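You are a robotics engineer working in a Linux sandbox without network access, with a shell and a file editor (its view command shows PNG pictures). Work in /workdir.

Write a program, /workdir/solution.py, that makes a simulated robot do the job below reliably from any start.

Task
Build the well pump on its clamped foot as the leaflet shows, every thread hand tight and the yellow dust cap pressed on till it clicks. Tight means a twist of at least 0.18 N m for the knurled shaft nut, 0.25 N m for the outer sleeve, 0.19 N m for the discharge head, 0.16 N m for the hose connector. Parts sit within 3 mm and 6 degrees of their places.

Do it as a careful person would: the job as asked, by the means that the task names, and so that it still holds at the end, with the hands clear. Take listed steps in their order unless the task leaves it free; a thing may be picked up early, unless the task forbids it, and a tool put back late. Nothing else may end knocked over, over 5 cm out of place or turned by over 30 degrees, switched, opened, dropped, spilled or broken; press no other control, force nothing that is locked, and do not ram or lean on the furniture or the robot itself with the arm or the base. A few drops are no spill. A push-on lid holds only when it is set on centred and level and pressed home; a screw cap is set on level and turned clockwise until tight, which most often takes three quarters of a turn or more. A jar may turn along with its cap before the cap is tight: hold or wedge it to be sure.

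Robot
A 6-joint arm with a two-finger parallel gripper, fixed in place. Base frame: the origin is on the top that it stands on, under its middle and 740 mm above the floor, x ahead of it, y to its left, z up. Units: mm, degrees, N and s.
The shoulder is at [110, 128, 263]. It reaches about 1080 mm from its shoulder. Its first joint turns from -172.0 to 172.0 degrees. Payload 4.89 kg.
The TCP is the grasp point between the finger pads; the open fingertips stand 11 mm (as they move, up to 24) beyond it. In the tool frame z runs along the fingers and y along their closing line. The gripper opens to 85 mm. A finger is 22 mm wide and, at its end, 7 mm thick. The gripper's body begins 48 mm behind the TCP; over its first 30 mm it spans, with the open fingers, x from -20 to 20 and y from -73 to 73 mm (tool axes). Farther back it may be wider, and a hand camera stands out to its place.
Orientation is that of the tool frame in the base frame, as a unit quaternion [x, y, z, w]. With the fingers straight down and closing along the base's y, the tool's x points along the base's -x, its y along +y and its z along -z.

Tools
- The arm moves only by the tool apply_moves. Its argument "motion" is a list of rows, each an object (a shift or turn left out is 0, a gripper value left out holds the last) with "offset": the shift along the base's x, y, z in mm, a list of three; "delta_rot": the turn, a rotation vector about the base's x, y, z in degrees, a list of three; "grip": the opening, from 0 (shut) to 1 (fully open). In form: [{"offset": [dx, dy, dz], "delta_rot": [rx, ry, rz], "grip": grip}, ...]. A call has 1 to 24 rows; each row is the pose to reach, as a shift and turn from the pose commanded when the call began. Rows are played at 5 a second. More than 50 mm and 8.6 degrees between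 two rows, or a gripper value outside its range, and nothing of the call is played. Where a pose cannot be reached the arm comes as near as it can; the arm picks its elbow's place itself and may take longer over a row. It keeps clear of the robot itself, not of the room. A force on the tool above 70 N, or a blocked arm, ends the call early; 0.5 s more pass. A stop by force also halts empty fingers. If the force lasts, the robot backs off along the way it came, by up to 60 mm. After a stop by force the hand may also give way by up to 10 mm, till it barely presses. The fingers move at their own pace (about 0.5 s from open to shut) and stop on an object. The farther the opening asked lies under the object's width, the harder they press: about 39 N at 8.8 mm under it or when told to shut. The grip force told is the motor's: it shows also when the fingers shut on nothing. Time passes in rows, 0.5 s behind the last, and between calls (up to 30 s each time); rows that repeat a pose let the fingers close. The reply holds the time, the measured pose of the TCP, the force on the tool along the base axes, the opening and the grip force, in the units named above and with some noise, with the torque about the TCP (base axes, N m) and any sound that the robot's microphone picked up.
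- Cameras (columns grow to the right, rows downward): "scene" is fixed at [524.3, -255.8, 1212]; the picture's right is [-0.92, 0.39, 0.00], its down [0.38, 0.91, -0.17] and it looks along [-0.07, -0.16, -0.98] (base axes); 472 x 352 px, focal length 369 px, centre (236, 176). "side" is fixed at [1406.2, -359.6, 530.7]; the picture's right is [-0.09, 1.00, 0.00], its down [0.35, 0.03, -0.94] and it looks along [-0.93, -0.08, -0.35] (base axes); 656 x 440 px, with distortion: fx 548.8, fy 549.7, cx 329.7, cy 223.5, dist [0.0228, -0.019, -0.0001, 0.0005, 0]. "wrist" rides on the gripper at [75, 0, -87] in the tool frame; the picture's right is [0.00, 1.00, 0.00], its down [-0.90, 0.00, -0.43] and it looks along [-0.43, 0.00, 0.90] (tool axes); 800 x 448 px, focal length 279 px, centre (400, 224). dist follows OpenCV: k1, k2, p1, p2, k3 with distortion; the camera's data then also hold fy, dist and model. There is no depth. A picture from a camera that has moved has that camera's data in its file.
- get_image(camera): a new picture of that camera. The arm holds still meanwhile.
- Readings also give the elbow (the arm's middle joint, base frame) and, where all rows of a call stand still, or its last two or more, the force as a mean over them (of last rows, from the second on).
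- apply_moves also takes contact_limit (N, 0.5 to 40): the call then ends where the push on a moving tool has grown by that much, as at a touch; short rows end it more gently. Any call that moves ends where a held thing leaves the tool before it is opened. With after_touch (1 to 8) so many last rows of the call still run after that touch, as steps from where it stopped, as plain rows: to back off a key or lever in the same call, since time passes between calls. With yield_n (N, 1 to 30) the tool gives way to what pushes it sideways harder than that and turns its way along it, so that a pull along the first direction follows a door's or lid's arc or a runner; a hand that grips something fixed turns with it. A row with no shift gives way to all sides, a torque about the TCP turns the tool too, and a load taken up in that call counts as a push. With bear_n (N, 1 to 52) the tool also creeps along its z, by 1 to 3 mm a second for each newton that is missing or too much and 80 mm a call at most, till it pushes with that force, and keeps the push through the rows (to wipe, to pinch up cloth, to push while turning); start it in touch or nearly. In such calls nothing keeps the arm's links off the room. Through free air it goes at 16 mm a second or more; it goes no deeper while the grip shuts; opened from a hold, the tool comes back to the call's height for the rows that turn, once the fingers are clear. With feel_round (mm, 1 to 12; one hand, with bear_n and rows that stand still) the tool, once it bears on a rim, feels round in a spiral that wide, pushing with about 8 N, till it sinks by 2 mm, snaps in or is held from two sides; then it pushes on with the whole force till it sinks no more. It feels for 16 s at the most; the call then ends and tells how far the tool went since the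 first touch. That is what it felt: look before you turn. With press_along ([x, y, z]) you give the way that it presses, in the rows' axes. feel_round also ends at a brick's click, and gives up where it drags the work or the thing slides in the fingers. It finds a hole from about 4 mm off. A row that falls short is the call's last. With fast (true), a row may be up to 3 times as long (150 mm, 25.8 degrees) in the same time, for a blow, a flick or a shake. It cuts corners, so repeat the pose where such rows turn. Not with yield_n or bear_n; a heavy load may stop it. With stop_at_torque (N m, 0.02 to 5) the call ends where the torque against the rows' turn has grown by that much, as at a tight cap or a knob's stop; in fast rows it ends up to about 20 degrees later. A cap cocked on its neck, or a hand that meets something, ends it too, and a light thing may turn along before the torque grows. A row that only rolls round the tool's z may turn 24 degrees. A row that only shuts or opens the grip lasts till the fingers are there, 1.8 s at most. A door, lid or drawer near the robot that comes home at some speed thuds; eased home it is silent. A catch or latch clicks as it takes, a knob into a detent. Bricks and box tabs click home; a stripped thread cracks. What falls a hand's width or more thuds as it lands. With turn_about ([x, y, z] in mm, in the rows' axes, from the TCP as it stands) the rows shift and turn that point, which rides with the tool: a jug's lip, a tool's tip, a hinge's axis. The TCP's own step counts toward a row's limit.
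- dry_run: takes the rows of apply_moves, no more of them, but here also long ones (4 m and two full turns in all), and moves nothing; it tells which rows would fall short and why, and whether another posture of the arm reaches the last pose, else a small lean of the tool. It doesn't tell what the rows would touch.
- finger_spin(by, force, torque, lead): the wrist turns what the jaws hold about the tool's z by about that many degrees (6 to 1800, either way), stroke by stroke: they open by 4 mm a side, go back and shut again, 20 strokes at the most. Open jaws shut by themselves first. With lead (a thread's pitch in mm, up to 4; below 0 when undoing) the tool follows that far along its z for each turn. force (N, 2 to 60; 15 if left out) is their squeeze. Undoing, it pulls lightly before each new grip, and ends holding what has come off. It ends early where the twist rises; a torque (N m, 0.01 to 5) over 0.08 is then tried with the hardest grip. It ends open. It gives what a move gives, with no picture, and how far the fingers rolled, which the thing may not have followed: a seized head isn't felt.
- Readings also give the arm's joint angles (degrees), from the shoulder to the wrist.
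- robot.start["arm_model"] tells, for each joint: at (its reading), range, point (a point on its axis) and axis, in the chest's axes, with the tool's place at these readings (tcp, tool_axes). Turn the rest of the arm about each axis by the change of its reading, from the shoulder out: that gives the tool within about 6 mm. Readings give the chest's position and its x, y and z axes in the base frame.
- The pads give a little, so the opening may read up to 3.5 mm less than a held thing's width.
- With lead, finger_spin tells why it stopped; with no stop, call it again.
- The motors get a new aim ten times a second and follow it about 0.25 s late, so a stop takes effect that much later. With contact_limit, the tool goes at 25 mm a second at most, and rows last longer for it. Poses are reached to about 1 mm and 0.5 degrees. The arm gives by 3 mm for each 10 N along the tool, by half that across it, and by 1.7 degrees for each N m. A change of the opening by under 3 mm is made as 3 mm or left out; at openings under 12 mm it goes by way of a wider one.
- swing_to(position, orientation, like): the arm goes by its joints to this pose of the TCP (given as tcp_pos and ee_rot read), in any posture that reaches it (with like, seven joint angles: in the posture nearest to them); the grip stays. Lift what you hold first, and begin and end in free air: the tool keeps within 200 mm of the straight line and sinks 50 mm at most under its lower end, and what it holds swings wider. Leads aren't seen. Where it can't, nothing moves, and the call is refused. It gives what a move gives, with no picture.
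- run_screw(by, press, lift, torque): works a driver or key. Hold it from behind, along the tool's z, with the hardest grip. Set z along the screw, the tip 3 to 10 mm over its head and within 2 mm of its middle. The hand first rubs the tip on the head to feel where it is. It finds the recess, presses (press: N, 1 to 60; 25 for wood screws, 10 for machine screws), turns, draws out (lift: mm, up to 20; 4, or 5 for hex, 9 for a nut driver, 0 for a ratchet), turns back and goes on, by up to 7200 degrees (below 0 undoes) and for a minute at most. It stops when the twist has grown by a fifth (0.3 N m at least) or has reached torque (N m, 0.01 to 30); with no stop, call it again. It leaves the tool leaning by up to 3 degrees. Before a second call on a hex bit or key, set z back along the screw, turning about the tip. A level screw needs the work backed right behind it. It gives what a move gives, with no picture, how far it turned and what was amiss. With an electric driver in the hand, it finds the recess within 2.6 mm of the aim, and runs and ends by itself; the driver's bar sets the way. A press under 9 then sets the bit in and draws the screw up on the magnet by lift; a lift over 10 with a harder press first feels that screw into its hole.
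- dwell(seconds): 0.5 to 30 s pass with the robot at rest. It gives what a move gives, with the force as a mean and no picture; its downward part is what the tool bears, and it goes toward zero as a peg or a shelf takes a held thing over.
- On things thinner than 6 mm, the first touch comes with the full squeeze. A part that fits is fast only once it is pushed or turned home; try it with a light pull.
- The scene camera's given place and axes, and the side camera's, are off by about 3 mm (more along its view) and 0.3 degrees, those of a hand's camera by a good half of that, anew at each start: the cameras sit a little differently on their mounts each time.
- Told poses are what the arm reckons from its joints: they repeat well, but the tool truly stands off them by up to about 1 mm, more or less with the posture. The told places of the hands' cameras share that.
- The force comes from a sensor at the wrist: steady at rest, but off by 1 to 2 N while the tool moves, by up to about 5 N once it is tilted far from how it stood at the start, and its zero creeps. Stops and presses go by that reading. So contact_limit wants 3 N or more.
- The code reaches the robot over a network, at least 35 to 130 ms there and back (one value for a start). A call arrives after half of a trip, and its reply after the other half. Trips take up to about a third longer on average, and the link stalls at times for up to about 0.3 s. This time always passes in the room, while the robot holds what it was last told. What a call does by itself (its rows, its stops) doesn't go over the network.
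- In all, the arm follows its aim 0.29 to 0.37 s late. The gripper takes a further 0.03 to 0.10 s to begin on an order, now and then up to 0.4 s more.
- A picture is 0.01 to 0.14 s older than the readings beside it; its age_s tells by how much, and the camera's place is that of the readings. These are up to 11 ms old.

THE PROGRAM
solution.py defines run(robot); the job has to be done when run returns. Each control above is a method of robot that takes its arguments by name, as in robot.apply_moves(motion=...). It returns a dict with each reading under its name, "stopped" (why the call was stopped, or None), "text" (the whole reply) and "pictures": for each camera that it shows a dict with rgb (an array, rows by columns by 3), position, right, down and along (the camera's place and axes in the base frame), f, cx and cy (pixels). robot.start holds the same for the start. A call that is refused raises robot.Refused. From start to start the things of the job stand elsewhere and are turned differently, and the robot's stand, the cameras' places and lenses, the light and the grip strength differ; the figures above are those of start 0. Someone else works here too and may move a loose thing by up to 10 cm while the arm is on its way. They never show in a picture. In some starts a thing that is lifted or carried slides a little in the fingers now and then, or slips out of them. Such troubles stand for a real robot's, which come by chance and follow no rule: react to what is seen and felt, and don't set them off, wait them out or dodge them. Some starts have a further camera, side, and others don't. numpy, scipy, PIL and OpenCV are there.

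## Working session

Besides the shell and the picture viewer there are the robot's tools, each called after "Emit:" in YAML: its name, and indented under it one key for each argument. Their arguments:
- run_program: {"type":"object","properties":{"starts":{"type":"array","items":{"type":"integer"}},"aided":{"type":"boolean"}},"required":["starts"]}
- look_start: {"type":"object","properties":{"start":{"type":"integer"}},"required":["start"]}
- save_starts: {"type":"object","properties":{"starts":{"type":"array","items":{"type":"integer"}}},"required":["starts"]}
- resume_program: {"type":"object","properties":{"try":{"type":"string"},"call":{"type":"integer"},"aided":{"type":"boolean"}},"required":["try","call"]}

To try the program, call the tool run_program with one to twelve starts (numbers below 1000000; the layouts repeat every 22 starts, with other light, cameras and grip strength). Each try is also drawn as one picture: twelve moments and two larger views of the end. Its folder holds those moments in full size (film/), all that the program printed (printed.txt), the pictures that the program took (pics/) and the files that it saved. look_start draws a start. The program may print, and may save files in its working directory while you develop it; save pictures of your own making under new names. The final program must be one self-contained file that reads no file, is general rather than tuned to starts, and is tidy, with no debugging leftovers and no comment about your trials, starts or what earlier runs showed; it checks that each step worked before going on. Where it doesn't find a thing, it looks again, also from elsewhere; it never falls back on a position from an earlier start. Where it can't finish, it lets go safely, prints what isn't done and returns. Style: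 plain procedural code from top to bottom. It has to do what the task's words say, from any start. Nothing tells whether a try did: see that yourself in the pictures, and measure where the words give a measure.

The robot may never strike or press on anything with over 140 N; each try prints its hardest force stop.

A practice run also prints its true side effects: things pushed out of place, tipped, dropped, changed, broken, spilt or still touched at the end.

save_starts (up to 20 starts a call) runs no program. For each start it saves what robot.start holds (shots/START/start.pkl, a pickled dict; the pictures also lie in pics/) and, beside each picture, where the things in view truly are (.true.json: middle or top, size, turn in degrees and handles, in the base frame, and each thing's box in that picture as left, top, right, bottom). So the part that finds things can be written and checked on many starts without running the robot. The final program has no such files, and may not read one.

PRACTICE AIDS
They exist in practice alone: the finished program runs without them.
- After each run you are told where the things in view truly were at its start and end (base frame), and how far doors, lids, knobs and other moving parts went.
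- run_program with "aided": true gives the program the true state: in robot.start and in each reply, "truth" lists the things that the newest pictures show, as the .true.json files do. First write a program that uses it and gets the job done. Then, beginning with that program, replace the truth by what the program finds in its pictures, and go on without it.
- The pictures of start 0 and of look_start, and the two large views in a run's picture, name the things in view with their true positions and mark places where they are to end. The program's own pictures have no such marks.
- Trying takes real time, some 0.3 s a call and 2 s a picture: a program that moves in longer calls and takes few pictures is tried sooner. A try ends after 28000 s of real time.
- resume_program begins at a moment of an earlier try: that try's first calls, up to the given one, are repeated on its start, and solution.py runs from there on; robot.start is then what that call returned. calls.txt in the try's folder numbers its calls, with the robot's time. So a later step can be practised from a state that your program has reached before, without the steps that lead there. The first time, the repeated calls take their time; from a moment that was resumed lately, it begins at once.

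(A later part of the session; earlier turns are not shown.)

Emit:
run_program:
  starts: [121,110,113,11,4,14,20,12]
  aided: true

```text
start 121: the program ran to its end; ended at 14 s after 10 calls; force stops 0; side effects: none; picture: runs/042_start121/film.png
truly, at the start (base frame, mm): strainer ring middle [229.0, -752.0, 11.0], turned -74.0 degrees; stage impeller middle [418.0, -860.0, 5.0], turned -87.0 degrees; diffuser bowl middle [420.0, -936.0, 10.0], turned -63.0 degrees; stage impeller middle [198.0, -357.0, 5.0], turned 100.0 degrees; diffuser bowl middle [156.0, -616.0, 10.0], turned -157.0 degrees; stage impeller middle [382.0, -793.0, 5.0], turned -97.0 degrees; diffuser bowl middle [298.0, -589.0, 10.0], turned -16.0 degrees; stage impeller middle [382.0, -611.0, 5.0], turned 118.0 degrees; diffuser bowl middle [227.0, -903.0, 10.0], turned 40.0 degrees; bearing spider middle [387.0, -502.0, 6.0], turned 45.0 degrees; shaft bush middle [382.0, -731.0, 9.0], turned 58.0 degrees; valve poppet middle [393.0, -84.0, 16.0], turned -3.0 degrees; knurled shaft nut middle [266.0, -321.0, 5.0], turned -98.0 degrees; outer sleeve middle [363.0, -315.0, 29.0], turned -47.0 degrees; discharge head middle [203.0, -172.0, 17.0], turned 107.0 degrees; hose connector middle [424.0, -162.0, 16.0], turned 135.0 degrees
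truly, at the end (base frame, mm): strainer ring middle [229.0, -752.0, 11.0], turned -74.0 degrees; stage impeller middle [418.0, -860.0, 5.0], turned -87.0 degrees; diffuser bowl middle [420.0, -936.0, 10.0], turned -63.0 degrees; stage impeller middle [198.0, -357.0, 5.0], turned 100.0 degrees; diffuser bowl middle [156.0, -616.0, 10.0], turned -157.0 degrees; stage impeller middle [382.0, -793.0, 5.0], turned -97.0 degrees; diffuser bowl middle [298.0, -589.0, 10.0], turned -16.0 degrees; stage impeller middle [382.0, -611.0, 5.0], turned 118.0 degrees; diffuser bowl middle [227.0, -903.0, 10.0], turned 40.0 degrees; bearing spider middle [387.0, -502.0, 6.0], turned 45.0 degrees; shaft bush middle [382.0, -731.0, 9.0], turned 58.0 degrees; valve poppet middle [393.0, -84.0, 16.0], turned -3.0 degrees; knurled shaft nut middle [266.0, -321.0, 5.0], turned -98.0 degrees; outer sleeve middle [363.0, -315.0, 29.0], turned -47.0 degrees; discharge head middle [203.0, -172.0, 17.0], turned 107.0 degrees; hose connector middle [424.0, -162.0, 16.0], turned 135.0 degrees
things 16 [ 374.64 -600.74   10.  ] 14
leaflet [  29.64 -543.24  120.75] 0.56
leaflet [  72.14 -593.24   83.61] 2.3
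13.6 [ 309.  -475.5  519.5]

start 110: the program ran to its end; ended at 16 s after 10 calls; force stops 0; side effects: none; picture: runs/042_start110/film.png
truly, at the start (base frame, mm): strainer ring middle [631.0, -478.0, 11.0], turned -64.0 degrees; stage impeller middle [460.0, -353.0, 5.0], turned -10.0 degrees; diffuser bowl middle [414.0, -485.0, 10.0], turned 84.0 degrees; stage impeller middle [421.0, -268.0, 5.0], turned 22.0 degrees; diffuser bowl middle [357.0, -370.0, 10.0], turned 25.0 degrees; stage impeller middle [525.0, -499.0, 5.0], turned -146.0 degrees; diffuser bowl middle [407.0, -654.0, 10.0], turned -60.0 degrees; stage impeller middle [570.0, -586.0, 5.0], turned 144.0 degrees; diffuser bowl middle [529.0, -838.0, 10.0], turned 61.0 degrees; bearing spider middle [644.0, -810.0, 6.0], turned 80.0 degrees; shaft bush middle [719.0, -732.0, 9.0], turned 76.0 degrees; valve poppet middle [232.0, -257.0, 17.0], turned -82.0 degrees; knurled shaft nut middle [115.0, -305.0, 5.0], turned -1.0 degrees; outer sleeve middle [123.0, -504.0, 30.0], turned -168.0 degrees; discharge head middle [16.0, -294.0, 18.0], turned 171.0 degrees; hose connector middle [341.0, -558.0, 16.0], turned -56.0 degrees
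truly, at the end (base frame, mm): strainer ring middle [631.0, -478.0, 11.0], turned -64.0 degrees; stage impeller middle [460.0, -353.0, 5.0], turned -10.0 degrees; diffuser bowl middle [414.0, -485.0, 10.0], turned 84.0 degrees; stage impeller middle [421.0, -268.0, 5.0], turned 22.0 degrees; diffuser bowl middle [357.0, -370.0, 10.0], turned 25.0 degrees; stage impeller middle [525.0, -499.0, 5.0], turned -146.0 degrees; diffuser bowl middle [407.0, -654.0, 10.0], turned -60.0 degrees; stage impeller middle [570.0, -586.0, 5.0], turned 144.0 degrees; diffuser bowl middle [529.0, -838.0, 10.0], turned 61.0 degrees; bearing spider middle [644.0, -810.0, 6.0], turned 80.0 degrees; shaft bush middle [719.0, -732.0, 9.0], turned 76.0 degrees; valve poppet middle [232.0, -257.0, 17.0], turned -82.0 degrees; knurled shaft nut middle [115.0, -305.0, 5.0], turned -1.0 degrees; outer sleeve middle [123.0, -504.0, 30.0], turned -168.0 degrees; discharge head middle [16.0, -294.0, 18.0], turned 171.0 degrees; hose connector middle [341.0, -558.0, 16.0], turned -56.0 degrees
things 19 [ 417.23 -479.34   10.  ] 19
leaflet [ 369.63 -773.04  136.86] 0.94
leaflet [ 362.13 -770.54  136.89] 3.51
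16.3 [ 401.4 -458.1  519.8]

start 113: the program ran to its end; ended at 18 s after 10 calls; force stops 0; side effects: none; picture: runs/042_start113/film.png
truly, at the start (base frame, mm): strainer ring middle [556.0, -651.0, 11.0], turned 57.0 degrees; stage impeller middle [479.0, -524.0, 5.0], turned 86.0 degrees; diffuser bowl middle [534.0, -447.0, 10.0], turned -149.0 degrees; stage impeller middle [658.0, -642.0, 5.0], turned 24.0 degrees; diffuser bowl middle [279.0, -564.0, 10.0], turned 179.0 degrees; stage impeller middle [393.0, -484.0, 5.0], turned 24.0 degrees; diffuser bowl middle [632.0, -518.0, 10.0], turned -176.0 degrees; stage impeller middle [495.0, -774.0, 5.0], turned -70.0 degrees; diffuser bowl middle [656.0, -800.0, 10.0], turned -162.0 degrees; bearing spider middle [440.0, -361.0, 6.0], turned -71.0 degrees; shaft bush middle [585.0, -569.0, 9.0], turned -117.0 degrees; valve poppet middle [127.0, -344.0, 17.0], turned -20.0 degrees; knurled shaft nut middle [352.0, -394.0, 5.0], turned 55.0 degrees; outer sleeve middle [304.0, -254.0, 30.0], turned 158.0 degrees; discharge head middle [187.0, -392.0, 18.0], turned -48.0 degrees; hose connector middle [216.0, -314.0, 16.0], turned -44.0 degrees
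truly, at the end (base frame, mm): strainer ring middle [556.0, -651.0, 11.0], turned 57.0 degrees; stage impeller middle [479.0, -524.0, 5.0], turned 86.0 degrees; diffuser bowl middle [534.0, -447.0, 10.0], turned -149.0 degrees; stage impeller middle [658.0, -642.0, 5.0], turned 24.0 degrees; diffuser bowl middle [279.0, -564.0, 10.0], turned 179.0 degrees; stage impeller middle [393.0, -484.0, 5.0], turned 24.0 degrees; diffuser bowl middle [632.0, -518.0, 10.0], turned -176.0 degrees; stage impeller middle [495.0, -774.0, 5.0], turned -70.0 degrees; diffuser bowl middle [656.0, -800.0, 10.0], turned -162.0 degrees; bearing spider middle [440.0, -361.0, 6.0], turned -71.0 degrees; shaft bush middle [585.0, -569.0, 9.0], turned -117.0 degrees; valve poppet middle [127.0, -344.0, 17.0], turned -20.0 degrees; knurled shaft nut middle [352.0, -394.0, 5.0], turned 55.0 degrees; outer sleeve middle [304.0, -254.0, 30.0], turned 158.0 degrees; discharge head middle [187.0, -392.0, 18.0], turned -48.0 degrees; hose connector middle [216.0, -314.0, 16.0], turned -44.0 degrees
things 16 [ 462.09 -499.3    10.  ] 16
leaflet [ 344.59 -761.8   131.64] 0.95
leaflet [ 344.69 -760.5   131.97] 3.2
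17.4 [ 414.6 -440.3  519.8]

start 11: the program ran to its end; ended at 16 s after 10 calls; force stops 0; side effects: none; picture: runs/042_start11/film.png
truly, at the start (base frame, mm): strainer ring middle [229.0, -752.0, 11.0], turned -74.0 degrees; stage impeller middle [418.0, -860.0, 5.0], turned -87.0 degrees; diffuser bowl middle [420.0, -936.0, 10.0], turned -63.0 degrees; stage impeller middle [198.0, -357.0, 5.0], turned 100.0 degrees; diffuser bowl middle [156.0, -616.0, 10.0], turned -157.0 degrees; stage impeller middle [382.0, -793.0, 5.0], turned -97.0 degrees; diffuser bowl middle [298.0, -589.0, 10.0], turned -16.0 degrees; stage impeller middle [382.0, -611.0, 5.0], turned 118.0 degrees; diffuser bowl middle [227.0, -903.0, 10.0], turned 40.0 degrees; bearing spider middle [387.0, -502.0, 6.0], turned 45.0 degrees; shaft bush middle [382.0, -731.0, 9.0], turned 58.0 degrees; valve poppet middle [393.0, -84.0, 16.0], turned -3.0 degrees; knurled shaft nut middle [266.0, -321.0, 5.0], turned -98.0 degrees; outer sleeve middle [363.0, -315.0, 29.0], turned -47.0 degrees; discharge head middle [203.0, -172.0, 17.0], turned 107.0 degrees; hose connector middle [424.0, -162.0, 16.0], turned 135.0 degrees
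truly, at the end (base frame, mm): strainer ring middle [229.0, -752.0, 11.0], turned -74.0 degrees; stage impeller middle [418.0, -860.0, 5.0], turned -87.0 degrees; diffuser bowl middle [420.0, -936.0, 10.0], turned -63.0 degrees; stage impeller middle [198.0, -357.0, 5.0], turned 100.0 degrees; diffuser bowl middle [156.0, -616.0, 10.0], turned -157.0 degrees; stage impeller middle [382.0, -793.0, 5.0], turned -97.0 degrees; diffuser bowl middle [298.0, -589.0, 10.0], turned -16.0 degrees; stage impeller middle [382.0, -611.0, 5.0], turned 118.0 degrees; diffuser bowl middle [227.0, -903.0, 10.0], turned 40.0 degrees; bearing spider middle [387.0, -502.0, 6.0], turned 45.0 degrees; shaft bush middle [382.0, -731.0, 9.0], turned 58.0 degrees; valve poppet middle [393.0, -84.0, 16.0], turned -3.0 degrees; knurled shaft nut middle [266.0, -321.0, 5.0], turned -98.0 degrees; outer sleeve middle [363.0, -315.0, 29.0], turned -47.0 degrees; discharge head middle [203.0, -172.0, 17.0], turned 107.0 degrees; hose connector middle [424.0, -162.0, 16.0], turned 135.0 degrees
things 18 [ 366.69 -549.59   10.  ] 18
leaflet [  70.49 -599.59   83.25] 1.1
leaflet [  75.39 -599.59   83.25] 3.37
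15.6 [ 247.3 -336.3  519.7]

start 4: the program ran to its end; ended at 14 s after 10 calls; force stops 0; side effects: none; picture: runs/042_start4/film.png
truly, at the start (base frame, mm): strainer ring middle [476.0, -574.0, 11.0], turned 93.0 degrees; stage impeller middle [488.0, -337.0, 5.0], turned -158.0 degrees; diffuser bowl middle [508.0, -757.0, 10.0], turned 52.0 degrees; stage impeller middle [396.0, -462.0, 5.0], turned 105.0 degrees; diffuser bowl middle [204.0, -524.0, 10.0], turned 101.0 degrees; stage impeller middle [407.0, -901.0, 5.0], turned 47.0 degrees; diffuser bowl middle [313.0, -727.0, 10.0], turned -94.0 degrees; stage impeller middle [331.0, -848.0, 5.0], turned -157.0 degrees; diffuser bowl middle [302.0, -547.0, 10.0], turned -43.0 degrees; bearing spider middle [170.0, -737.0, 6.0], turned -71.0 degrees; shaft bush middle [157.0, -836.0, 9.0], turned -58.0 degrees; valve poppet middle [368.0, -290.0, 16.0], turned 140.0 degrees; knurled shaft nut middle [414.0, -383.0, 5.0], turned -66.0 degrees; outer sleeve middle [192.0, -270.0, 29.0], turned -1.0 degrees; discharge head middle [111.0, -366.0, 17.0], turned -55.0 degrees; hose connector middle [357.0, -152.0, 16.0], turned -170.0 degrees
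truly, at the end (base frame, mm): strainer ring middle [476.0, -574.0, 11.0], turned 93.0 degrees; stage impeller middle [488.0, -337.0, 5.0], turned -158.0 degrees; diffuser bowl middle [508.0, -757.0, 10.0], turned 52.0 degrees; stage impeller middle [396.0, -462.0, 5.0], turned 105.0 degrees; diffuser bowl middle [204.0, -524.0, 10.0], turned 101.0 degrees; stage impeller middle [407.0, -901.0, 5.0], turned 47.0 degrees; diffuser bowl middle [313.0, -727.0, 10.0], turned -94.0 degrees; stage impeller middle [331.0, -848.0, 5.0], turned -157.0 degrees; diffuser bowl middle [302.0, -547.0, 10.0], turned -43.0 degrees; bearing spider middle [170.0, -737.0, 6.0], turned -71.0 degrees; shaft bush middle [157.0, -836.0, 9.0], turned -58.0 degrees; valve poppet middle [368.0, -290.0, 16.0], turned 140.0 degrees; knurled shaft nut middle [414.0, -383.0, 5.0], turned -66.0 degrees; outer sleeve middle [192.0, -270.0, 29.0], turned -1.0 degrees; discharge head middle [111.0, -366.0, 17.0], turned -55.0 degrees; hose connector middle [357.0, -152.0, 16.0], turned -170.0 degrees
things 19 [ 326.53 -532.99   10.  ] 19
leaflet [  85.33 -635.59   93.36] 1.17
leaflet [  86.53 -634.29   93.  ] 2.69
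13.7 [ 315.4 -510.4  520.2]

start 14: the program ran to its end; ended at 15 s after 10 calls; force stops 0; side effects: none; picture: runs/042_start14/film.png
truly, at the start (base frame, mm): strainer ring middle [261.0, -517.0, 11.0], turned 12.0 degrees; stage impeller middle [461.0, -516.0, 5.0], turned -50.0 degrees; diffuser bowl middle [319.0, -784.0, 10.0], turned 84.0 degrees; stage impeller middle [191.0, -659.0, 5.0], turned -39.0 degrees; diffuser bowl middle [367.0, -667.0, 10.0], turned -92.0 degrees; stage impeller middle [490.0, -431.0, 5.0], turned 165.0 degrees; diffuser bowl middle [191.0, -778.0, 10.0], turned 55.0 degrees; stage impeller middle [346.0, -920.0, 5.0], turned -52.0 degrees; diffuser bowl middle [371.0, -580.0, 10.0], turned 12.0 degrees; bearing spider middle [438.0, -908.0, 6.0], turned 22.0 degrees; shaft bush middle [417.0, -371.0, 9.0], turned 90.0 degrees; valve poppet middle [238.0, -384.0, 16.0], turned -88.0 degrees; knurled shaft nut middle [136.0, -492.0, 5.0], turned 63.0 degrees; outer sleeve middle [242.0, -221.0, 29.0], turned -77.0 degrees; discharge head middle [119.0, -342.0, 17.0], turned -159.0 degrees; hose connector middle [393.0, -115.0, 16.0], turned -83.0 degrees
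truly, at the end (base frame, mm): strainer ring middle [261.0, -517.0, 11.0], turned 12.0 degrees; stage impeller middle [461.0, -516.0, 5.0], turned -50.0 degrees; diffuser bowl middle [319.0, -784.0, 10.0], turned 84.0 degrees; stage impeller middle [191.0, -659.0, 5.0], turned -39.0 degrees; diffuser bowl middle [367.0, -667.0, 10.0], turned -92.0 degrees; stage impeller middle [490.0, -431.0, 5.0], turned 165.0 degrees; diffuser bowl middle [191.0, -778.0, 10.0], turned 55.0 degrees; stage impeller middle [346.0, -920.0, 5.0], turned -52.0 degrees; diffuser bowl middle [371.0, -580.0, 10.0], turned 12.0 degrees; bearing spider middle [438.0, -908.0, 6.0], turned 22.0 degrees; shaft bush middle [417.0, -371.0, 9.0], turned 90.0 degrees; valve poppet middle [238.0, -384.0, 16.0], turned -88.0 degrees; knurled shaft nut middle [136.0, -492.0, 5.0], turned 63.0 degrees; outer sleeve middle [242.0, -221.0, 29.0], turned -77.0 degrees; discharge head middle [119.0, -342.0, 17.0], turned -159.0 degrees; hose connector middle [393.0, -115.0, 16.0], turned -83.0 degrees
things 17 [ 344.05 -520.33   10.  ] 17
leaflet [  75.25 -685.43   84.75] 1.25
leaflet [  80.25 -682.83   85.5 ] 3.53
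14.7 [ 247.9 -345.7  520. ]

start 20: the program ran to its end; ended at 15 s after 10 calls; force stops 0; side effects: none; picture: runs/042_start20/film.png
truly, at the start (base frame, mm): strainer ring middle [308.0, -297.0, 11.0], turned 27.0 degrees; stage impeller middle [342.0, -661.0, 5.0], turned -86.0 degrees; diffuser bowl middle [410.0, -368.0, 10.0], turned -167.0 degrees; stage impeller middle [418.0, -469.0, 5.0], turned -121.0 degrees; diffuser bowl middle [210.0, -733.0, 10.0], turned 109.0 degrees; stage impeller middle [182.0, -445.0, 5.0], turned 105.0 degrees; diffuser bowl middle [175.0, -863.0, 10.0], turned -132.0 degrees; stage impeller middle [428.0, -668.0, 5.0], turned 44.0 degrees; diffuser bowl middle [307.0, -575.0, 10.0], turned 7.0 degrees; bearing spider middle [153.0, -573.0, 6.0], turned -179.0 degrees; shaft bush middle [273.0, -756.0, 9.0], turned -22.0 degrees; valve poppet middle [325.0, -200.0, 16.0], turned -129.0 degrees; knurled shaft nut middle [360.0, -84.0, 5.0], turned -139.0 degrees; outer sleeve middle [469.0, -247.0, 29.0], turned 69.0 degrees; discharge head middle [73.0, -333.0, 17.0], turned -124.0 degrees; hose connector middle [381.0, -580.0, 16.0], turned -158.0 degrees
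truly, at the end (base frame, mm): strainer ring middle [308.0, -297.0, 11.0], turned 27.0 degrees; stage impeller middle [342.0, -661.0, 5.0], turned -86.0 degrees; diffuser bowl middle [410.0, -368.0, 10.0], turned -167.0 degrees; stage impeller middle [418.0, -469.0, 5.0], turned -121.0 degrees; diffuser bowl middle [210.0, -733.0, 10.0], turned 109.0 degrees; stage impeller middle [182.0, -445.0, 5.0], turned 105.0 degrees; diffuser bowl middle [175.0, -863.0, 10.0], turned -132.0 degrees; stage impeller middle [428.0, -668.0, 5.0], turned 44.0 degrees; diffuser bowl middle [307.0, -575.0, 10.0], turned 7.0 degrees; bearing spider middle [153.0, -573.0, 6.0], turned -179.0 degrees; shaft bush middle [273.0, -756.0, 9.0], turned -22.0 degrees; valve poppet middle [325.0, -200.0, 16.0], turned -129.0 degrees; knurled shaft nut middle [360.0, -84.0, 5.0], turned -139.0 degrees; outer sleeve middle [469.0, -247.0, 29.0], turned 69.0 degrees; discharge head middle [73.0, -333.0, 17.0], turned -124.0 degrees; hose connector middle [381.0, -580.0, 16.0], turned -158.0 degrees
things 19 [ 302.84 -442.94   10.  ] 19
leaflet [  61.54 -682.94   84.75] 1.32
leaflet [  66.64 -682.94   85.14] 3.72
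14.4 [ 249.5 -345.6  519.4]

start 12: the program ran to its end; ended at 15 s after 10 calls; force stops 0; side effects: none; picture: runs/042_start12/film.png
truly, at the start (base frame, mm): strainer ring middle [120.0, -292.0, 11.0], turned -65.0 degrees; stage impeller middle [30.0, -464.0, 5.0], turned 179.0 degrees; diffuser bowl middle [202.0, -463.0, 10.0], turned -75.0 degrees; stage impeller middle [212.0, -709.0, 5.0], turned -65.0 degrees; diffuser bowl middle [186.0, -784.0, 10.0], turned 177.0 degrees; stage impeller middle [-51.0, -684.0, 5.0], turned -71.0 degrees; diffuser bowl middle [174.0, -577.0, 10.0], turned -83.0 degrees; stage impeller middle [-2.0, -857.0, 5.0], turned -46.0 degrees; diffuser bowl middle [304.0, -694.0, 10.0], turned -83.0 degrees; bearing spider middle [18.0, -737.0, 6.0], turned 173.0 degrees; shaft bush middle [123.0, -710.0, 9.0], turned 97.0 degrees; valve poppet middle [291.0, -207.0, 17.0], turned 134.0 degrees; knurled shaft nut middle [136.0, -486.0, 5.0], turned 158.0 degrees; outer sleeve middle [-69.0, -364.0, 30.0], turned -168.0 degrees; discharge head middle [273.0, -334.0, 18.0], turned -154.0 degrees; hose connector middle [3.0, -541.0, 16.0], turned -167.0 degrees
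truly, at the end (base frame, mm): strainer ring middle [120.0, -292.0, 11.0], turned -65.0 degrees; stage impeller middle [30.0, -464.0, 5.0], turned 179.0 degrees; diffuser bowl middle [202.0, -463.0, 10.0], turned -75.0 degrees; stage impeller middle [212.0, -709.0, 5.0], turned -65.0 degrees; diffuser bowl middle [186.0, -784.0, 10.0], turned 177.0 degrees; stage impeller middle [-51.0, -684.0, 5.0], turned -71.0 degrees; diffuser bowl middle [174.0, -577.0, 10.0], turned -83.0 degrees; stage impeller middle [-2.0, -857.0, 5.0], turned -46.0 degrees; diffuser bowl middle [304.0, -694.0, 10.0], turned -83.0 degrees; bearing spider middle [18.0, -737.0, 6.0], turned 173.0 degrees; shaft bush middle [123.0, -710.0, 9.0], turned 97.0 degrees; valve poppet middle [291.0, -207.0, 17.0], turned 134.0 degrees; knurled shaft nut middle [136.0, -486.0, 5.0], turned 158.0 degrees; outer sleeve middle [-69.0, -364.0, 30.0], turned -168.0 degrees; discharge head middle [273.0, -334.0, 18.0], turned -154.0 degrees; hose connector middle [3.0, -541.0, 16.0], turned -167.0 degrees
things 15 [ 115.52 -584.63   10.  ] 14
leaflet [-126.98 -708.33   83.25] 1.41
leaflet [-121.98 -705.93   84.75] 3.85
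14.5 [ 115.2 -429.   519.4]
```

```bash
cd /workdir && ./mk < ex/plain.py && wc -l solution.py src/*.py && cat mk && cat ex/dbg.py && ls runs | tail -5
```

```text
  1872 solution.py
    20 src/00_head.py
    76 src/05_kinds.py
   113 src/10_geom.py
   111 src/20_room.py
   159 src/30_move.py
   127 src/40_see.py
    48 src/42_bench.py
   146 src/43_find.py
   198 src/44_survey.py
   167 src/46_fallen.py
    98 src/50_grasp.py
   220 src/55_handle.py
   338 src/60_fit.py
  3693 total
#!/bin/bash
cat src/*.py ex/dbg.py - > solution.py
np.set_printoptions(precision=2,suppress=True,linewidth=200)
VERB=[0]
def log(*a): print(*[round(float(x),2) if isinstance(x,(float,np.floating)) else x for x in a])
def short(s): 
    import re
    return re.sub(r'stopped in row \d+: |; the commanded pose.*','',s or '').replace('the force on the tool changed by as much as was asked','TOUCH')
def brief(cell,tag=''):
    r=cell.reply
    ex=[l for l in r['text'].split('\n') if l.split(':')[0] not in ('t','tcp_pos','ee_rot','contact_force','ft_torque','finger_gap','finger_force','joint angles','elbow','chest position','chest axes',"joints allow a turn about the tool's z of") and not l.startswith('stopped in')]
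    h=getattr(cell,'held',None)
    b='' if h is None or cell.foot is None else 'part %s'%(compose(cell.tool,h.in_hand)[0]-cell.foot[0]).round(1)
    print('  ',tag,'t',r['t'],b or r['tcp_pos'],'F',r['contact_force'],'g',r['finger_gap'],r['finger_force'],short(r['stopped']),[e for e in ex if not e.startswith(('mean f','stops so','strokes','stopped: '))] or '')
def log_move(cell,options):
    if VERB[0] or cell.reply['stopped'] or 'out of reach' in cell.reply['text'] or 'sound' in cell.reply['text'] or 'heard' in cell.reply['text']: brief(cell,str(options) if options else '')
def versus(cell):
    T=cell.robot.start.get('truth',[])
    out=[]
    for p in cell.parts:
        C=[np.array(t['centre'][:2]) for t in T if t['name']==p.kind.name]
        d=min([np.linalg.norm(c-middle_of(p)[:2]) for c in C],default=-1)
        out.append('%s %.2f/%.0f'%(p.kind.name.split()[-1][:3],p.score,d))
    log(len(out),*out)
def tru(cell,name):
    for t in getattr(cell,'truth',[]):
        if t['name']==name and np.linalg.norm((t['centre']-cell.foot[0])[:2])<30: log('   truth',t['centre'],t['foot_top_z'],t['yaw'],t['tilt'])
def true_in_hand(cell,part,view,tag):
    import pickle
    T=[t for t in getattr(cell,'truth',[]) if t['name']==part.kind.name]
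    pickle.dump(dict(tag=tag,name=part.kind.name,tool=cell.tool,told=view.told,camera=view.camera,pose=part.pose,in_hand=getattr(part,'in_hand',None),truth=T,t=cell.reply['t'],gap=cell.gap),open('inhand.pkl','ab'))
    if T:
        t=min(T,key=lambda t:np.linalg.norm(t['centre']-cell.tool[0]))
        log('   true',(t['centre']-cell.tool[0])@cell.tool[1],'tilt',t['tilt'],'yaw',t['yaw'],'off axis',(t['centre']-cell.foot[0])[:2] if np.linalg.norm((t['centre']-cell.foot[0])[:2])<20 else '')
def save_state(cell):
    import pickle
    d={k:v for k,v in vars(cell).items() if k not in('robot','steps','reply','views')}
    d['left']=len(cell.steps)
    pickle.dump(d,open('state%02d.pkl'%(17-len(cell.steps)),'wb'))
    log('== DONE',17-len(cell.steps),'t',cell.reply['t'])
def load_state(robot,path):
    import pickle
    d=pickle.load(open(path,'rb')); cell=SimpleNamespace(**d,robot=robot,steps=STEPS[17-d['left']:])
    for p in cell.parts: p.kind=[k for k in KINDS if k.name==p.kind.name][0]
    cell.clicks=0; note(cell,robot.start)
    return cell
def record_look(cell,part,views):
    import pickle
    pickle.dump(dict(tag='ex',name=part.kind.name,truth=None,middle=middle_of(part),top=None,views=[SimpleNamespace(**{k:(v.astype(np.float16) if k=='rgb' else v) for k,v in vars(w).items() if k!='tints'}) for w in views],pose=part.pose,others=[(o.kind.name,o.pose) for o in cell.parts if o is not part],foot=cell.foot,scenery=cell.scenery,pump=cell.pump),open('looks.pkl','ab'))
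def tru_near(cell,part):
    for t in getattr(cell,'truth',[]):
        if t['name']==part.kind.name and np.linalg.norm((t['centre']-middle_of(part))[:2])<30: log('   truth',t['centre'],t['tilt'])
042_start12
042_start121
042_start14
042_start20
042_start4
```

```bash
cd /workdir && cat src/00_head.py src/05_kinds.py src/10_geom.py src/20_room.py src/30_move.py
```

```text
"""Build the four-stage well pump on its clamped foot, in the order of the leaflet.

Lengths are in mm, angles in degrees, forces in N and twists in N m; all places are in the base frame.
A pose is a pair (position, rotation matrix). A part's pose has its origin at the middle of the part's
lower end and its z along the part's axis.
"""
from types import SimpleNamespace

import cv2
import numpy as np
from scipy import ndimage
from scipy.optimize import least_squares, minimize
from scipy.spatial.transform import Rotation

UP = np.array([0.0, 0.0, 1.0])


class Unfinished(Exception):
    """The job can't be carried on."""


# ---------------------------------------------------------------- the parts

def grid(*axes):
    return np.stack(np.meshgrid(*axes, indexing="ij"), axis=-1).reshape(-1, len(axes)).astype(float)


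def circles(height, *radii):
    angles = np.arange(12) * np.pi / 6
    return np.vstack([np.column_stack([r * np.cos(angles + r), r * np.sin(angles + r), np.full(12, height)]) for r in radii])


def oblong(height, half_length, half_width):
    return np.vstack([grid(np.linspace(-half_length, half_length, 6)[1:-1], (-half_width, half_width), (height,)),
                      grid((-half_length, half_length), np.linspace(-half_width, half_width, 5)[1:-1], (height,))])


def kind(name, outline, grip, side_grip, marks, rim, **more):
    """What is known of a kind of part.

    outline: (radius, low, high) of each stretch along its axis
    grip: the width gripped as it stands, and how low the fingertips go
    side_grip: the width gripped as it lies, where along its axis, and how far past the axis the fingertips go
    marks: (colour, points) that show on the part and round it as it waits on the mat, its own colour first
    rim: (height, radius, how the colour changes outward) of a sharp circle seen from above
    lies: it waits on its side; upright_marks then show once it has been stood up
    trust: how much its marks and its upright_marks count against those of another kind
    ends: "alike" or "shaped", or else (inner radius, outer radius, how strong a pattern, whether the upper end has it)
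    steepest: the most that the hand's lean and the part's tilt may add up to when it is stood up
    """
    usual = dict(colour=marks[0][0], lies=False, upright_marks=marks, trust=(1.0, 1.0), ends="shaped", steepest=115)
    return SimpleNamespace(name=name, outline=outline, grip=grip, side_grip=side_grip, marks=marks, rim=rim,
                           height=outline[-1][2], **{**usual, **more})


RING = kind("strainer ring", [(29, 0, 22)], (58, 6), (58, 11, 9),
            [("not mat", circles(22, 28)), ("mat", circles(0, 6, 14)), ("mat", circles(22, 35, 38))],
            (22, 28.4, -1), colour="steel", ends="alike")
IMPELLER = kind("stage impeller", [(20, 0, 10.5)], (40, 1.5), (40, 5, 10),
                [("white", circles(10, 10, 17.5)), ("mat", circles(10, 23.5, 28))],
                (10, 19.9, -1), ends=(7.5, 13, 0.07, False))
BOWL = kind("diffuser bowl", [(25.5, 0, 20)], (51, 3), (51, 10, 9),
            [("dark", circles(20, 10, 17, 24)), ("mat", circles(18, 28.5, 34))],
            (20, 6.2, 1), ends=(10, 20, 0.065, True))
SPIDER = kind("bearing spider", [(25.5, 0, 12)], (51, 1.5), (51, 6, 10),
              [("gleam", circles(12, 10.5, 23.5)), ("dim", circles(12, 3, 17)), ("mat", circles(12, 30, 34))],
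              (12, 25.1, -1), ends="alike")
BUSH = kind("shaft bush", [(9, 0, 9.5), (12, 9.5, 18)], (24, 11), (24, 14, 8),
            [("white", circles(18, 9)), ("dim", circles(18, 1.5)), ("mat", circles(16, 17, 21))],
            (18, 5.7, 1), steepest=55)
NUT = kind("knurled shaft nut", [(13, 0, 10)], (26, 1.5), (26, 5, 10),
           [("brass", circles(10, 8, 11)), ("dim", circles(10, 1)), ("mat", circles(10, 17, 21))],
           (10, 4.4, 1), ends="alike")
SLEEVE = kind("outer sleeve", [(30, 0, 124)], (58, 96), (58, 72, 14),
              [("steel", oblong(55, 45, 8)), ("not mat", oblong(45, 60, 22)), ("mat", oblong(45, 69, 34))],
              (124, 28.65, -1), lies=True, trust=(1.0, 1.15), ends="alike", steepest=60,
              upright_marks=[("not mat", circles(124, 12, 24)), ("steel", circles(124, 28.3)), ("dim", circles(124, 6)),
                             ("mat", circles(124, 35, 39))])
HEAD = kind("discharge head", [(27, 0, 9), (29, 9, 15), (23.5, 15, 35)], (42, 18), (58, 12, 9),
            [("gleam", circles(35, 17)), ("brass", circles(15, 18, 22, 26)), ("mat", circles(15, 35, 40))],
            (35, 13.4, 1), steepest=70)
POPPET = kind("valve poppet", [(12, 0, 6), (6, 6, 33)], (12, 22), (12, 22, 8),
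              [("red", circles(33, 2)), ("red", circles(5, 8)), ("mat", circles(5, 16, 20))],
              (4, 11.5, (-1.5, 1.5, 0)), steepest=65)
CONNECTOR = kind("hose connector", [(12.5, 0, 8), (17.5, 8, 20), (10, 20, 43)], (21, 22), (21, 33, 8),
                 [("steel", grid((-11, -7.5, -4), (-7, 0, 7), (32,))), ("steel", grid((2, 7, 12, 18), (-4, 0, 4), (24,))),
                  ("not mat", grid((-19, -16), (-6, 0, 6), (26,))), ("mat", grid((4, 9, 14, 19), (-14, 14), (18,))),
                  ("mat", oblong(20, 27, 24))],
                 (43, 7.6, 1), lies=True, trust=(0.85, 0.9), steepest=55,
                 upright_marks=[("steel", circles(20, 13.5)), ("steel", circles(43, 8.5)), ("dim", circles(43, 2)),
                                ("mat", circles(20, 22, 26))])
CAP = kind("dust cap", [(14, 0, 17)], (27, 4), (27, 8, 8),
           [("yellow", circles(17, 1.5)), ("yellow", circles(17, 6, 11)), ("mat", circles(15, 18, 22))],
           (16.5, 13.3, (-1.5, -0.5, 1)), ends=(0, 11.5, 0.025, False), steepest=70)
KINDS = (RING, IMPELLER, BOWL, SPIDER, BUSH, NUT, SLEEVE, HEAD, POPPET, CONNECTOR, CAP)
FOOT_MARKS = [("brass", circles(55, 14, 19)), ("steel", oblong(10, 55, 40)), ("mat", oblong(10, 66, 51))]

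# ---------------------------------------------------------------- poses

def unit(v):
    return np.asarray(v, float) / np.linalg.norm(v)


def heading(angle):
    return np.array([np.cos(np.radians(angle)), np.sin(np.radians(angle)), 0.0])


def bearing(v):
    return np.degrees(np.arctan2(v[1], v[0]))


def wrap(angle, period=360.0):
    return (angle + period / 2) % period - period / 2


def turn(vector):
    return Rotation.from_rotvec(vector, degrees=True).as_matrix()


def turn_between(start, end):
    return Rotation.from_matrix(end @ start.T).as_rotvec(degrees=True)


def hand_rotation(yaw, lean=0.0):
    """Fingers down, the camera looking toward yaw. A negative lean brings the camera over the fingertips."""
    return turn(UP * yaw) @ turn([0, 180 - lean, 0])


def frame_along(axis):
    """A rotation whose z is this axis."""
    side = np.cross(UP, axis)
    side = unit(side) if np.linalg.norm(side) > 1e-6 else np.array([0.0, 1.0, 0.0])
    return np.column_stack([np.cross(side, axis), side, axis])


def compose(a, b):
    return a[0] + a[1] @ b[0], a[1] @ b[1]


def inverse(a):
    return -a[1].T @ a[0], a[1].T


def shifted(pose, shift):
    return pose[0] + np.asarray(shift, float), pose[1]


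def line_between(start, end, step, step_angle):
    """Poses on the straight way from start (left out) to end."""
    shift, spin = end[0] - start[0], turn_between(start[1], end[1])
    count = int(max(1, np.ceil(np.linalg.norm(shift) / step), np.ceil(np.linalg.norm(spin) / step_angle)))
    return [(start[0] + shift * k / count, turn(spin * k / count) @ start[1]) for k in range(1, count + 1)]


# ---------------------------------------------------------------- the arm

SHOULDER = np.array([60.0, 0.0, 263.0])
UPPER_ARM, FOREARM, WRIST_LINK, WRIST_ASIDE, HAND_LENGTH = 425.0, 392.0, 100.0, 134.0, 242.0
JOINT_LOW = np.array([-165.0, -90.0, 12.0, -60.0, 35.0, -170.0])
JOINT_HIGH = np.array([165.0, 105.0, 158.0, 267.0, 145.0, 170.0])


def arm_joints(pose):
    """The six joint angles for a tool pose in the arm's usual posture, or None where it is out of reach."""
    place, axes = pose
    wrist = place - HAND_LENGTH * axes[:, 2] - SHOULDER
    radius = np.hypot(wrist[0], wrist[1])
    if radius < WRIST_ASIDE + 30:
        return None
    pan = bearing(wrist) - np.degrees(np.arcsin(WRIST_ASIDE / radius))
    ahead, left = heading(pan), heading(pan + 90)
    link = unit(np.cross(axes[:, 2], left))
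    reach = wrist - WRIST_LINK * link
    out, rise = reach @ ahead, reach[2]
    cos_elbow = (out ** 2 + rise ** 2 - UPPER_ARM ** 2 - FOREARM ** 2) / (2 * UPPER_ARM * FOREARM)
    if abs(cos_elbow) > 1:
        return None
    elbow = np.arccos(cos_elbow)
    lift = np.arctan2(out, rise) - np.arctan2(FOREARM * np.sin(elbow), UPPER_ARM + FOREARM * cos_elbow)
    pitch = np.degrees(lift + elbow + np.arctan2(link[2], link @ ahead))
    joints = np.array([pan, np.degrees(lift), np.degrees(elbow), pitch, np.degrees(np.arccos(axes[:, 2] @ left)),
                       np.degrees(np.arctan2(link @ axes[:, 1], -link @ axes[:, 0]))])
    return joints if np.all((joints > JOINT_LOW) & (joints < JOINT_HIGH)) else None


def arm_chain(joints):
    """The tool's pose at these joint angles, and the arm's links as (end, end, radius)."""
    pan, lift, elbow, pitch, yaw, roll = joints
    ahead, left = heading(pan), heading(pan + 90)

    def leaning(angle):
        return np.sin(np.radians(angle)) * ahead + np.cos(np.radians(angle)) * UP

    knee = SHOULDER + UPPER_ARM * leaning(lift)
    end = knee + FOREARM * leaning(lift + elbow)
    link = leaning(lift + elbow - pitch + 90)
    wrist = end + WRIST_ASIDE * left + WRIST_LINK * link
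    z = np.cos(np.radians(yaw)) * left + np.sin(np.radians(yaw)) * np.cross(left, link)
    x = turn(z * roll) @ -link
    links = [(SHOULDER + 138 * left, knee + 138 * left, 62), (knee + 138 * left, knee + 20 * left, 58), (knee, end, 44),
             (end, end + WRIST_ASIDE * left, 48), (wrist - (WRIST_LINK + 15) * link, wrist, 46),
             (wrist - 15 * z, wrist + 90 * z, 44)]
    return (wrist + HAND_LENGTH * z, np.column_stack([x, np.cross(z, x), z])), links


def fingertip(gap):
    """How far the fingertips stand beyond the TCP at this opening."""
    return min(23.7, np.sqrt(57.5 ** 2 - (gap / 2 - 5.5) ** 2) - 33.1)


# ---------------------------------------------------------------- what the arm must keep clear of

def cylinder(pose, radius, low, high):
    return compose(pose, (UP * (low + high) / 2, np.eye(3))), np.array([radius, (high - low) / 2])


def box(pose, low, high):
    low, high = np.array(low, float), np.array(high, float)
    return compose(pose, ((low + high) / 2, np.eye(3))), (high - low) / 2


def standing_at(x, y, yaw=0.0):
    return np.array([x, y, 0.0]), turn(UP * yaw)


ROBOT_STAND = [box(standing_at(0, 0), (-122, -224, 74), (162, 224, 116)), cylinder(standing_at(60, 0), 112, 0, 80),
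               cylinder(standing_at(60, 0), 78, 0, 345), cylinder(standing_at(-79, -174), 27, 100, 1500)]
MAST_GUARD = box(standing_at(0, 0), (-140, -224, 0), (-98, -150, 1500))
MAST_BERTHS = (129, 50, 91)  # how far the arm's control keeps the elbow, the forearm and the wrist from the camera's mast


def distance_to(points, solid):
    (centre, axes), half = solid
    local = np.abs((points - centre) @ axes)
    if len(half) == 2:
        local = np.column_stack([np.hypot(local[:, 0], local[:, 1]), local[:, 2]])
    beyond = local - half
    return np.linalg.norm(np.maximum(beyond, 0), axis=1) + np.minimum(beyond.max(axis=1), 0)


def clearance(balls, solids):
    """The least gap between any ball (x, y, z, radius) and any solid."""
    return min([np.min(distance_to(balls[:, :3], solid) - balls[:, 3]) for solid in solids], default=1000.0)


def moved_balls(balls, pose):
    return np.column_stack([pose[0] + balls[:, :3] @ pose[1].T, balls[:, 3]])


def ball_row(start, end, radius):
    count = int(np.linalg.norm(np.subtract(end, start)) / (0.8 * radius)) + 2
    return np.column_stack([np.linspace(start, end, count), np.full(count, radius)])


def hand_balls(gap):
    """The gripper and its camera at this opening, as balls in the tool frame."""
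    tip, side = fingertip(gap), gap / 2
    rows = [ball_row((0, 0, -104), (0, 0, -135), 38), ball_row((-34, 0, -97), (-34, 0, -120), 25),
            ball_row((40, 0, -118), (70, 0, -108), 11), ball_row((80, 0, -98), (82, 0, -104), 20)]
    for y in (-1, 1):
        rows.append(ball_row((0, 0, -75), (0, y * 32, -82), 20))
        for x in (-1, 1):
            rows += [ball_row((x * 8, y * (side + 3.5), tip - 3), (x * 8, y * (side + 3.5), tip - 36), 3.6),
                     ball_row((x * 7, y * (side + 7), tip - 27), (x * 7, y * (side + 24), tip - 50), 7),
                     ball_row((x * 7, y * (side + 24), tip - 50), (x * 7, y * (54 + gap / 9), -64 - gap / 4), 9),
                     ball_row((x * 13, y * (side + 7), tip - 44), (x * 13, y * 13, -77), 7)]
    return np.vstack(rows)


def part_solids(part):
    return [cylinder(part.pose, *section) for section in part.kind.outline]


def part_balls(kind):
    """A part's outline as points in its own frame."""
    rim = np.array([heading(angle) for angle in range(0, 360, 30)])
    points = [rim * radius + UP * z for radius, low, high in kind.outline
              for z in np.linspace(low, high, 2 + int((high - low) / 15))]
    return np.column_stack([np.vstack(points), np.zeros(12 * len(points))])


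def sections_of(step):
    """What a step adds to the pump's outline."""
    return [(radius, low + step.seat, high + step.seat) for radius, low, high in step.kind.outline]


def fixed_solids(cell):
    solids = ROBOT_STAND + cell.scenery
    if cell.foot is not None:
        solids = solids + [box(cell.foot, (-62, -47, 0), (62, 47, 10)), box(cell.foot, (-54, -14, 0), (54, 14, 23))]
        solids += [cylinder(cell.foot, *section) for section in cell.pump]
    return solids


def all_solids(cell, without=None):
    return fixed_solids(cell) + [solid for part in cell.parts if part is not without and part is not cell.held
                                 for solid in part_solids(part)]


def link_balls(joints):
    return [ball_row(*link) for link in arm_chain(joints)[1]]


def mast_room(links):
    return min(distance_to(link[:, :3], MAST_GUARD).min() - berth for link, berth in zip(links[1:], MAST_BERTHS))


def room_at(pose, balls, solids):
    """How much room the hand (these balls) and the arm have at a tool pose; far below zero where it is out of reach."""
    joints = arm_joints(pose)
    if joints is None:
        return -1000.0
    hand = moved_balls(balls, pose)
    links = link_balls(joints)
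    arm, long_links, wrist = np.vstack(links), np.vstack(links[:3]), np.vstack(links[4:] + [hand])
    gaps = np.linalg.norm(wrist[:, None, :3] - long_links[None, :, :3], axis=2) - wrist[:, 3:] - long_links[:, 3]
    bulky = np.vstack([hand[hand[:, 3] > 8], arm])
    return min(clearance(hand, solids), clearance(np.vstack(links[3:]), solids) - 5, mast_room(links),
               clearance(long_links, solids[len(ROBOT_STAND):]) - 5, np.min(bulky[:, 2] - bulky[:, 3]), gaps.min() + 6)


# ---------------------------------------------------------------- moving

ROUTE_HEIGHTS = ((0, 0), (110, 110), (150, 150), (110, 250), (200, 200), (150, 300), (250, 250), (300, 300), (350, 350),
                 (420, 420), (520, 520))


def note(cell, reply):
    cell.reply = reply
    cell.tool = np.array(reply["tcp_pos"], float), Rotation.from_quat(reply["ee_rot"]).as_matrix()
    cell.force = np.array(reply["contact_force"], float)
    cell.gap = float(reply["finger_gap"])
    cell.clicks += any(line.startswith("heard") and ("snap" in line or "click" in line) for line in reply["text"].split("\n"))


def rows_for(cell, poses):
    return [{"offset": (place - cell.aim[0]).tolist(), "delta_rot": turn_between(cell.aim[1], axes).tolist()}
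            for place, axes in poses]


def control_allows(cell, poses):
    """Whether the arm's control would let the tool run through these poses. It is asked where they pass near the mast."""
    postures = [arm_joints(pose) for pose in poses]
    if all(joints is not None and mast_room(link_balls(joints)) > 10 for joints in postures):
        return True
    rows = rows_for(cell, [poses[round(k)] for k in np.linspace(0, len(poses) - 1, min(24, len(poses)))])
    for before, row in zip(rows, rows[1:]):
        spin = np.array(row["delta_rot"])
        if np.linalg.norm(spin - before["delta_rot"]) > 180:
            row["delta_rot"] = (spin - 360 * unit(spin)).tolist()
    text = cell.robot.dry_run(motion=rows)["text"]
    log('dry', poses[-1][0], round(np.linalg.norm(rows[-1]["delta_rot"])), text[:130])  #DBG
    return "the robot's body" not in text


def play(cell, poses, gap=None, **options):
    """Run the tool through these poses. False if something stopped it."""
    for first in range(0, len(poses), 20):
        chunk = poses[first:first + 20]
        rows = rows_for(cell, chunk)
        if gap is not None:
            rows = [dict(row, grip=float(np.clip(gap / 85, 0, 1))) for row in rows]
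        note(cell, cell.robot.apply_moves(motion=rows, **options))
        log_move(cell, options)  #DBG
        stopped = cell.reply["stopped"] or "out of reach" in cell.reply["text"]
        cell.aim = cell.tool if stopped or "bear_n" in options else chunk[-1]
        if stopped:
            return False
    return True


def trim_aim(cell):
    """In free air, draw the reckoned commanded pose toward the measured one; the joints' sticking averages out."""
    spin = turn_between(cell.aim[1], cell.tool[1])
    cell.aim = cell.aim[0] + 0.4 * (cell.tool[0] - cell.aim[0]), turn(0.4 * spin) @ cell.aim[1]


def glide(cell, goal, gap=None, step=40):
    """A straight move through free air."""
    arrived = play(cell, line_between(cell.aim, goal, step, 8) + [goal], gap)
    trim_aim(cell)
    return arrived


def feel_toward(cell, goal, limit):
    """A slow straight move that ends at a push of this many newtons. False if it touched something."""
    return play(cell, line_between(cell.aim, goal, 10, 4), contact_limit=limit)


def set_gap(cell, gap):
    play(cell, [cell.aim] * 2, gap)


def carried_balls(gap, held):
    balls = hand_balls(gap)
    return balls if held is None else np.vstack([balls, moved_balls(part_balls(held.kind), held.in_hand)])


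def raised(pose, height):
    """The pose lifted to this height, and drawn toward the robot as far as the reach asks."""
    inward = unit((SHOULDER - pose[0]) * [1, 1, 0])
    for pull in range(0, 300, 20):
        higher = shifted(pose, UP * max(0, height - pose[0][2]) + inward * pull)
        if arm_joints(higher) is not None:
            return higher
    return pose


def swing_between(start, end):
    """Poses on the way from start to end on which every joint turns evenly."""
    first, last = arm_joints(start), arm_joints(end)
    if first is None or last is None:
        return line_between(start, end, 40, 7)
    for count in range(1 + int(np.abs(last - first).max() / 7), 200):
        poses = [start] + [arm_chain(first + (last - first) * k / count)[0] for k in range(1, count)] + [end]
        if all(len(line_between(a, b, 45, 8)) == 1 for a, b in zip(poses, poses[1:])):
            return poses[1:]


def find_route(cell, goal, balls, solids, then):
    """The lowest way to goal that keeps well clear of everything and can go on to the poses in then; None if there is none."""
    start, best, best_room = cell.aim, None, 2.0
    for heights in ROUTE_HEIGHTS:
        leave, arrive = raised(start, heights[0]), raised(goal, heights[1])
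        across = swing_between(leave, arrive)
        ends = [line_between(start, leave, 40, 8), line_between(arrive, goal, 40, 8)]
        route = (ends[0] if leave[0][2] > start[0][2] else []) + across + ends[1]
        room = route_room([leave] + across, balls, solids, 25)
        room = min(room, 5 * route_room([start] + ends[0], balls, solids, 5),
                   5 * route_room([arrive] + ends[1], balls, solids, 5))
        if room > best_room + 1 and control_allows(cell, route + then):
            best, best_room = route, room
        if best_room >= 24:
            break
    return best


def route_room(poses, balls, solids, enough):
    """The least room along a way, counted up to enough."""
    room = enough
    for start, end in zip(poses, poses[1:]):
        for pose in line_between(start, end, 20, 5):
            room = min(room, room_at(pose, balls, solids), np.min(moved_balls(balls, pose)[:, 2]) + 5)
            if room < 0:
                return room
    return room


def ease_out(cell, balls, solids):
    """From a cramped pose, make the short move that gains the most room."""
    level = turn_between(cell.aim[1], hand_rotation(bearing(cell.aim[1][:, 1]) - 90))
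    goals = [(cell.aim[0] + shift, turn(level * share) @ cell.aim[1])
             for shift in grid((0, -25, 25), (0, -25, 25), (25, 0)) for share in (0, 0.3)]

    def merit(goal):
        rooms = [min(room_at(pose, balls, solids), 15) for pose in line_between(cell.aim, goal, 8, 4)]
        return min(rooms) + rooms[-1]

    log('easing out', cell.aim[0], room_at(cell.aim, balls, solids))  #DBG
    for goal in sorted(goals, key=merit, reverse=True):
        if control_allows(cell, [goal]):
            feel_toward(cell, goal, 10)
            return


def travel(cell, goal, gap=None, then=()):
    """Go to a pose on a planned way. False if the arm didn't get there or lost its load."""
    balls, solids = carried_balls(max(cell.gap, gap or 0), cell.held), all_solids(cell, cell.held)
    route = find_route(cell, goal, balls, solids, list(then))
    if route is None and room_at(cell.aim, balls, solids) < 8:
        ease_out(cell, balls, solids)
        route = find_route(cell, goal, balls, solids, list(then))
    if route is None:
        log('no route', cell.aim[0], goal[0])  #DBG
        return False
    arrived = play(cell, route, gap)
    trim_aim(cell)
    return arrived and np.linalg.norm(cell.tool[0] - goal[0]) < 8
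```

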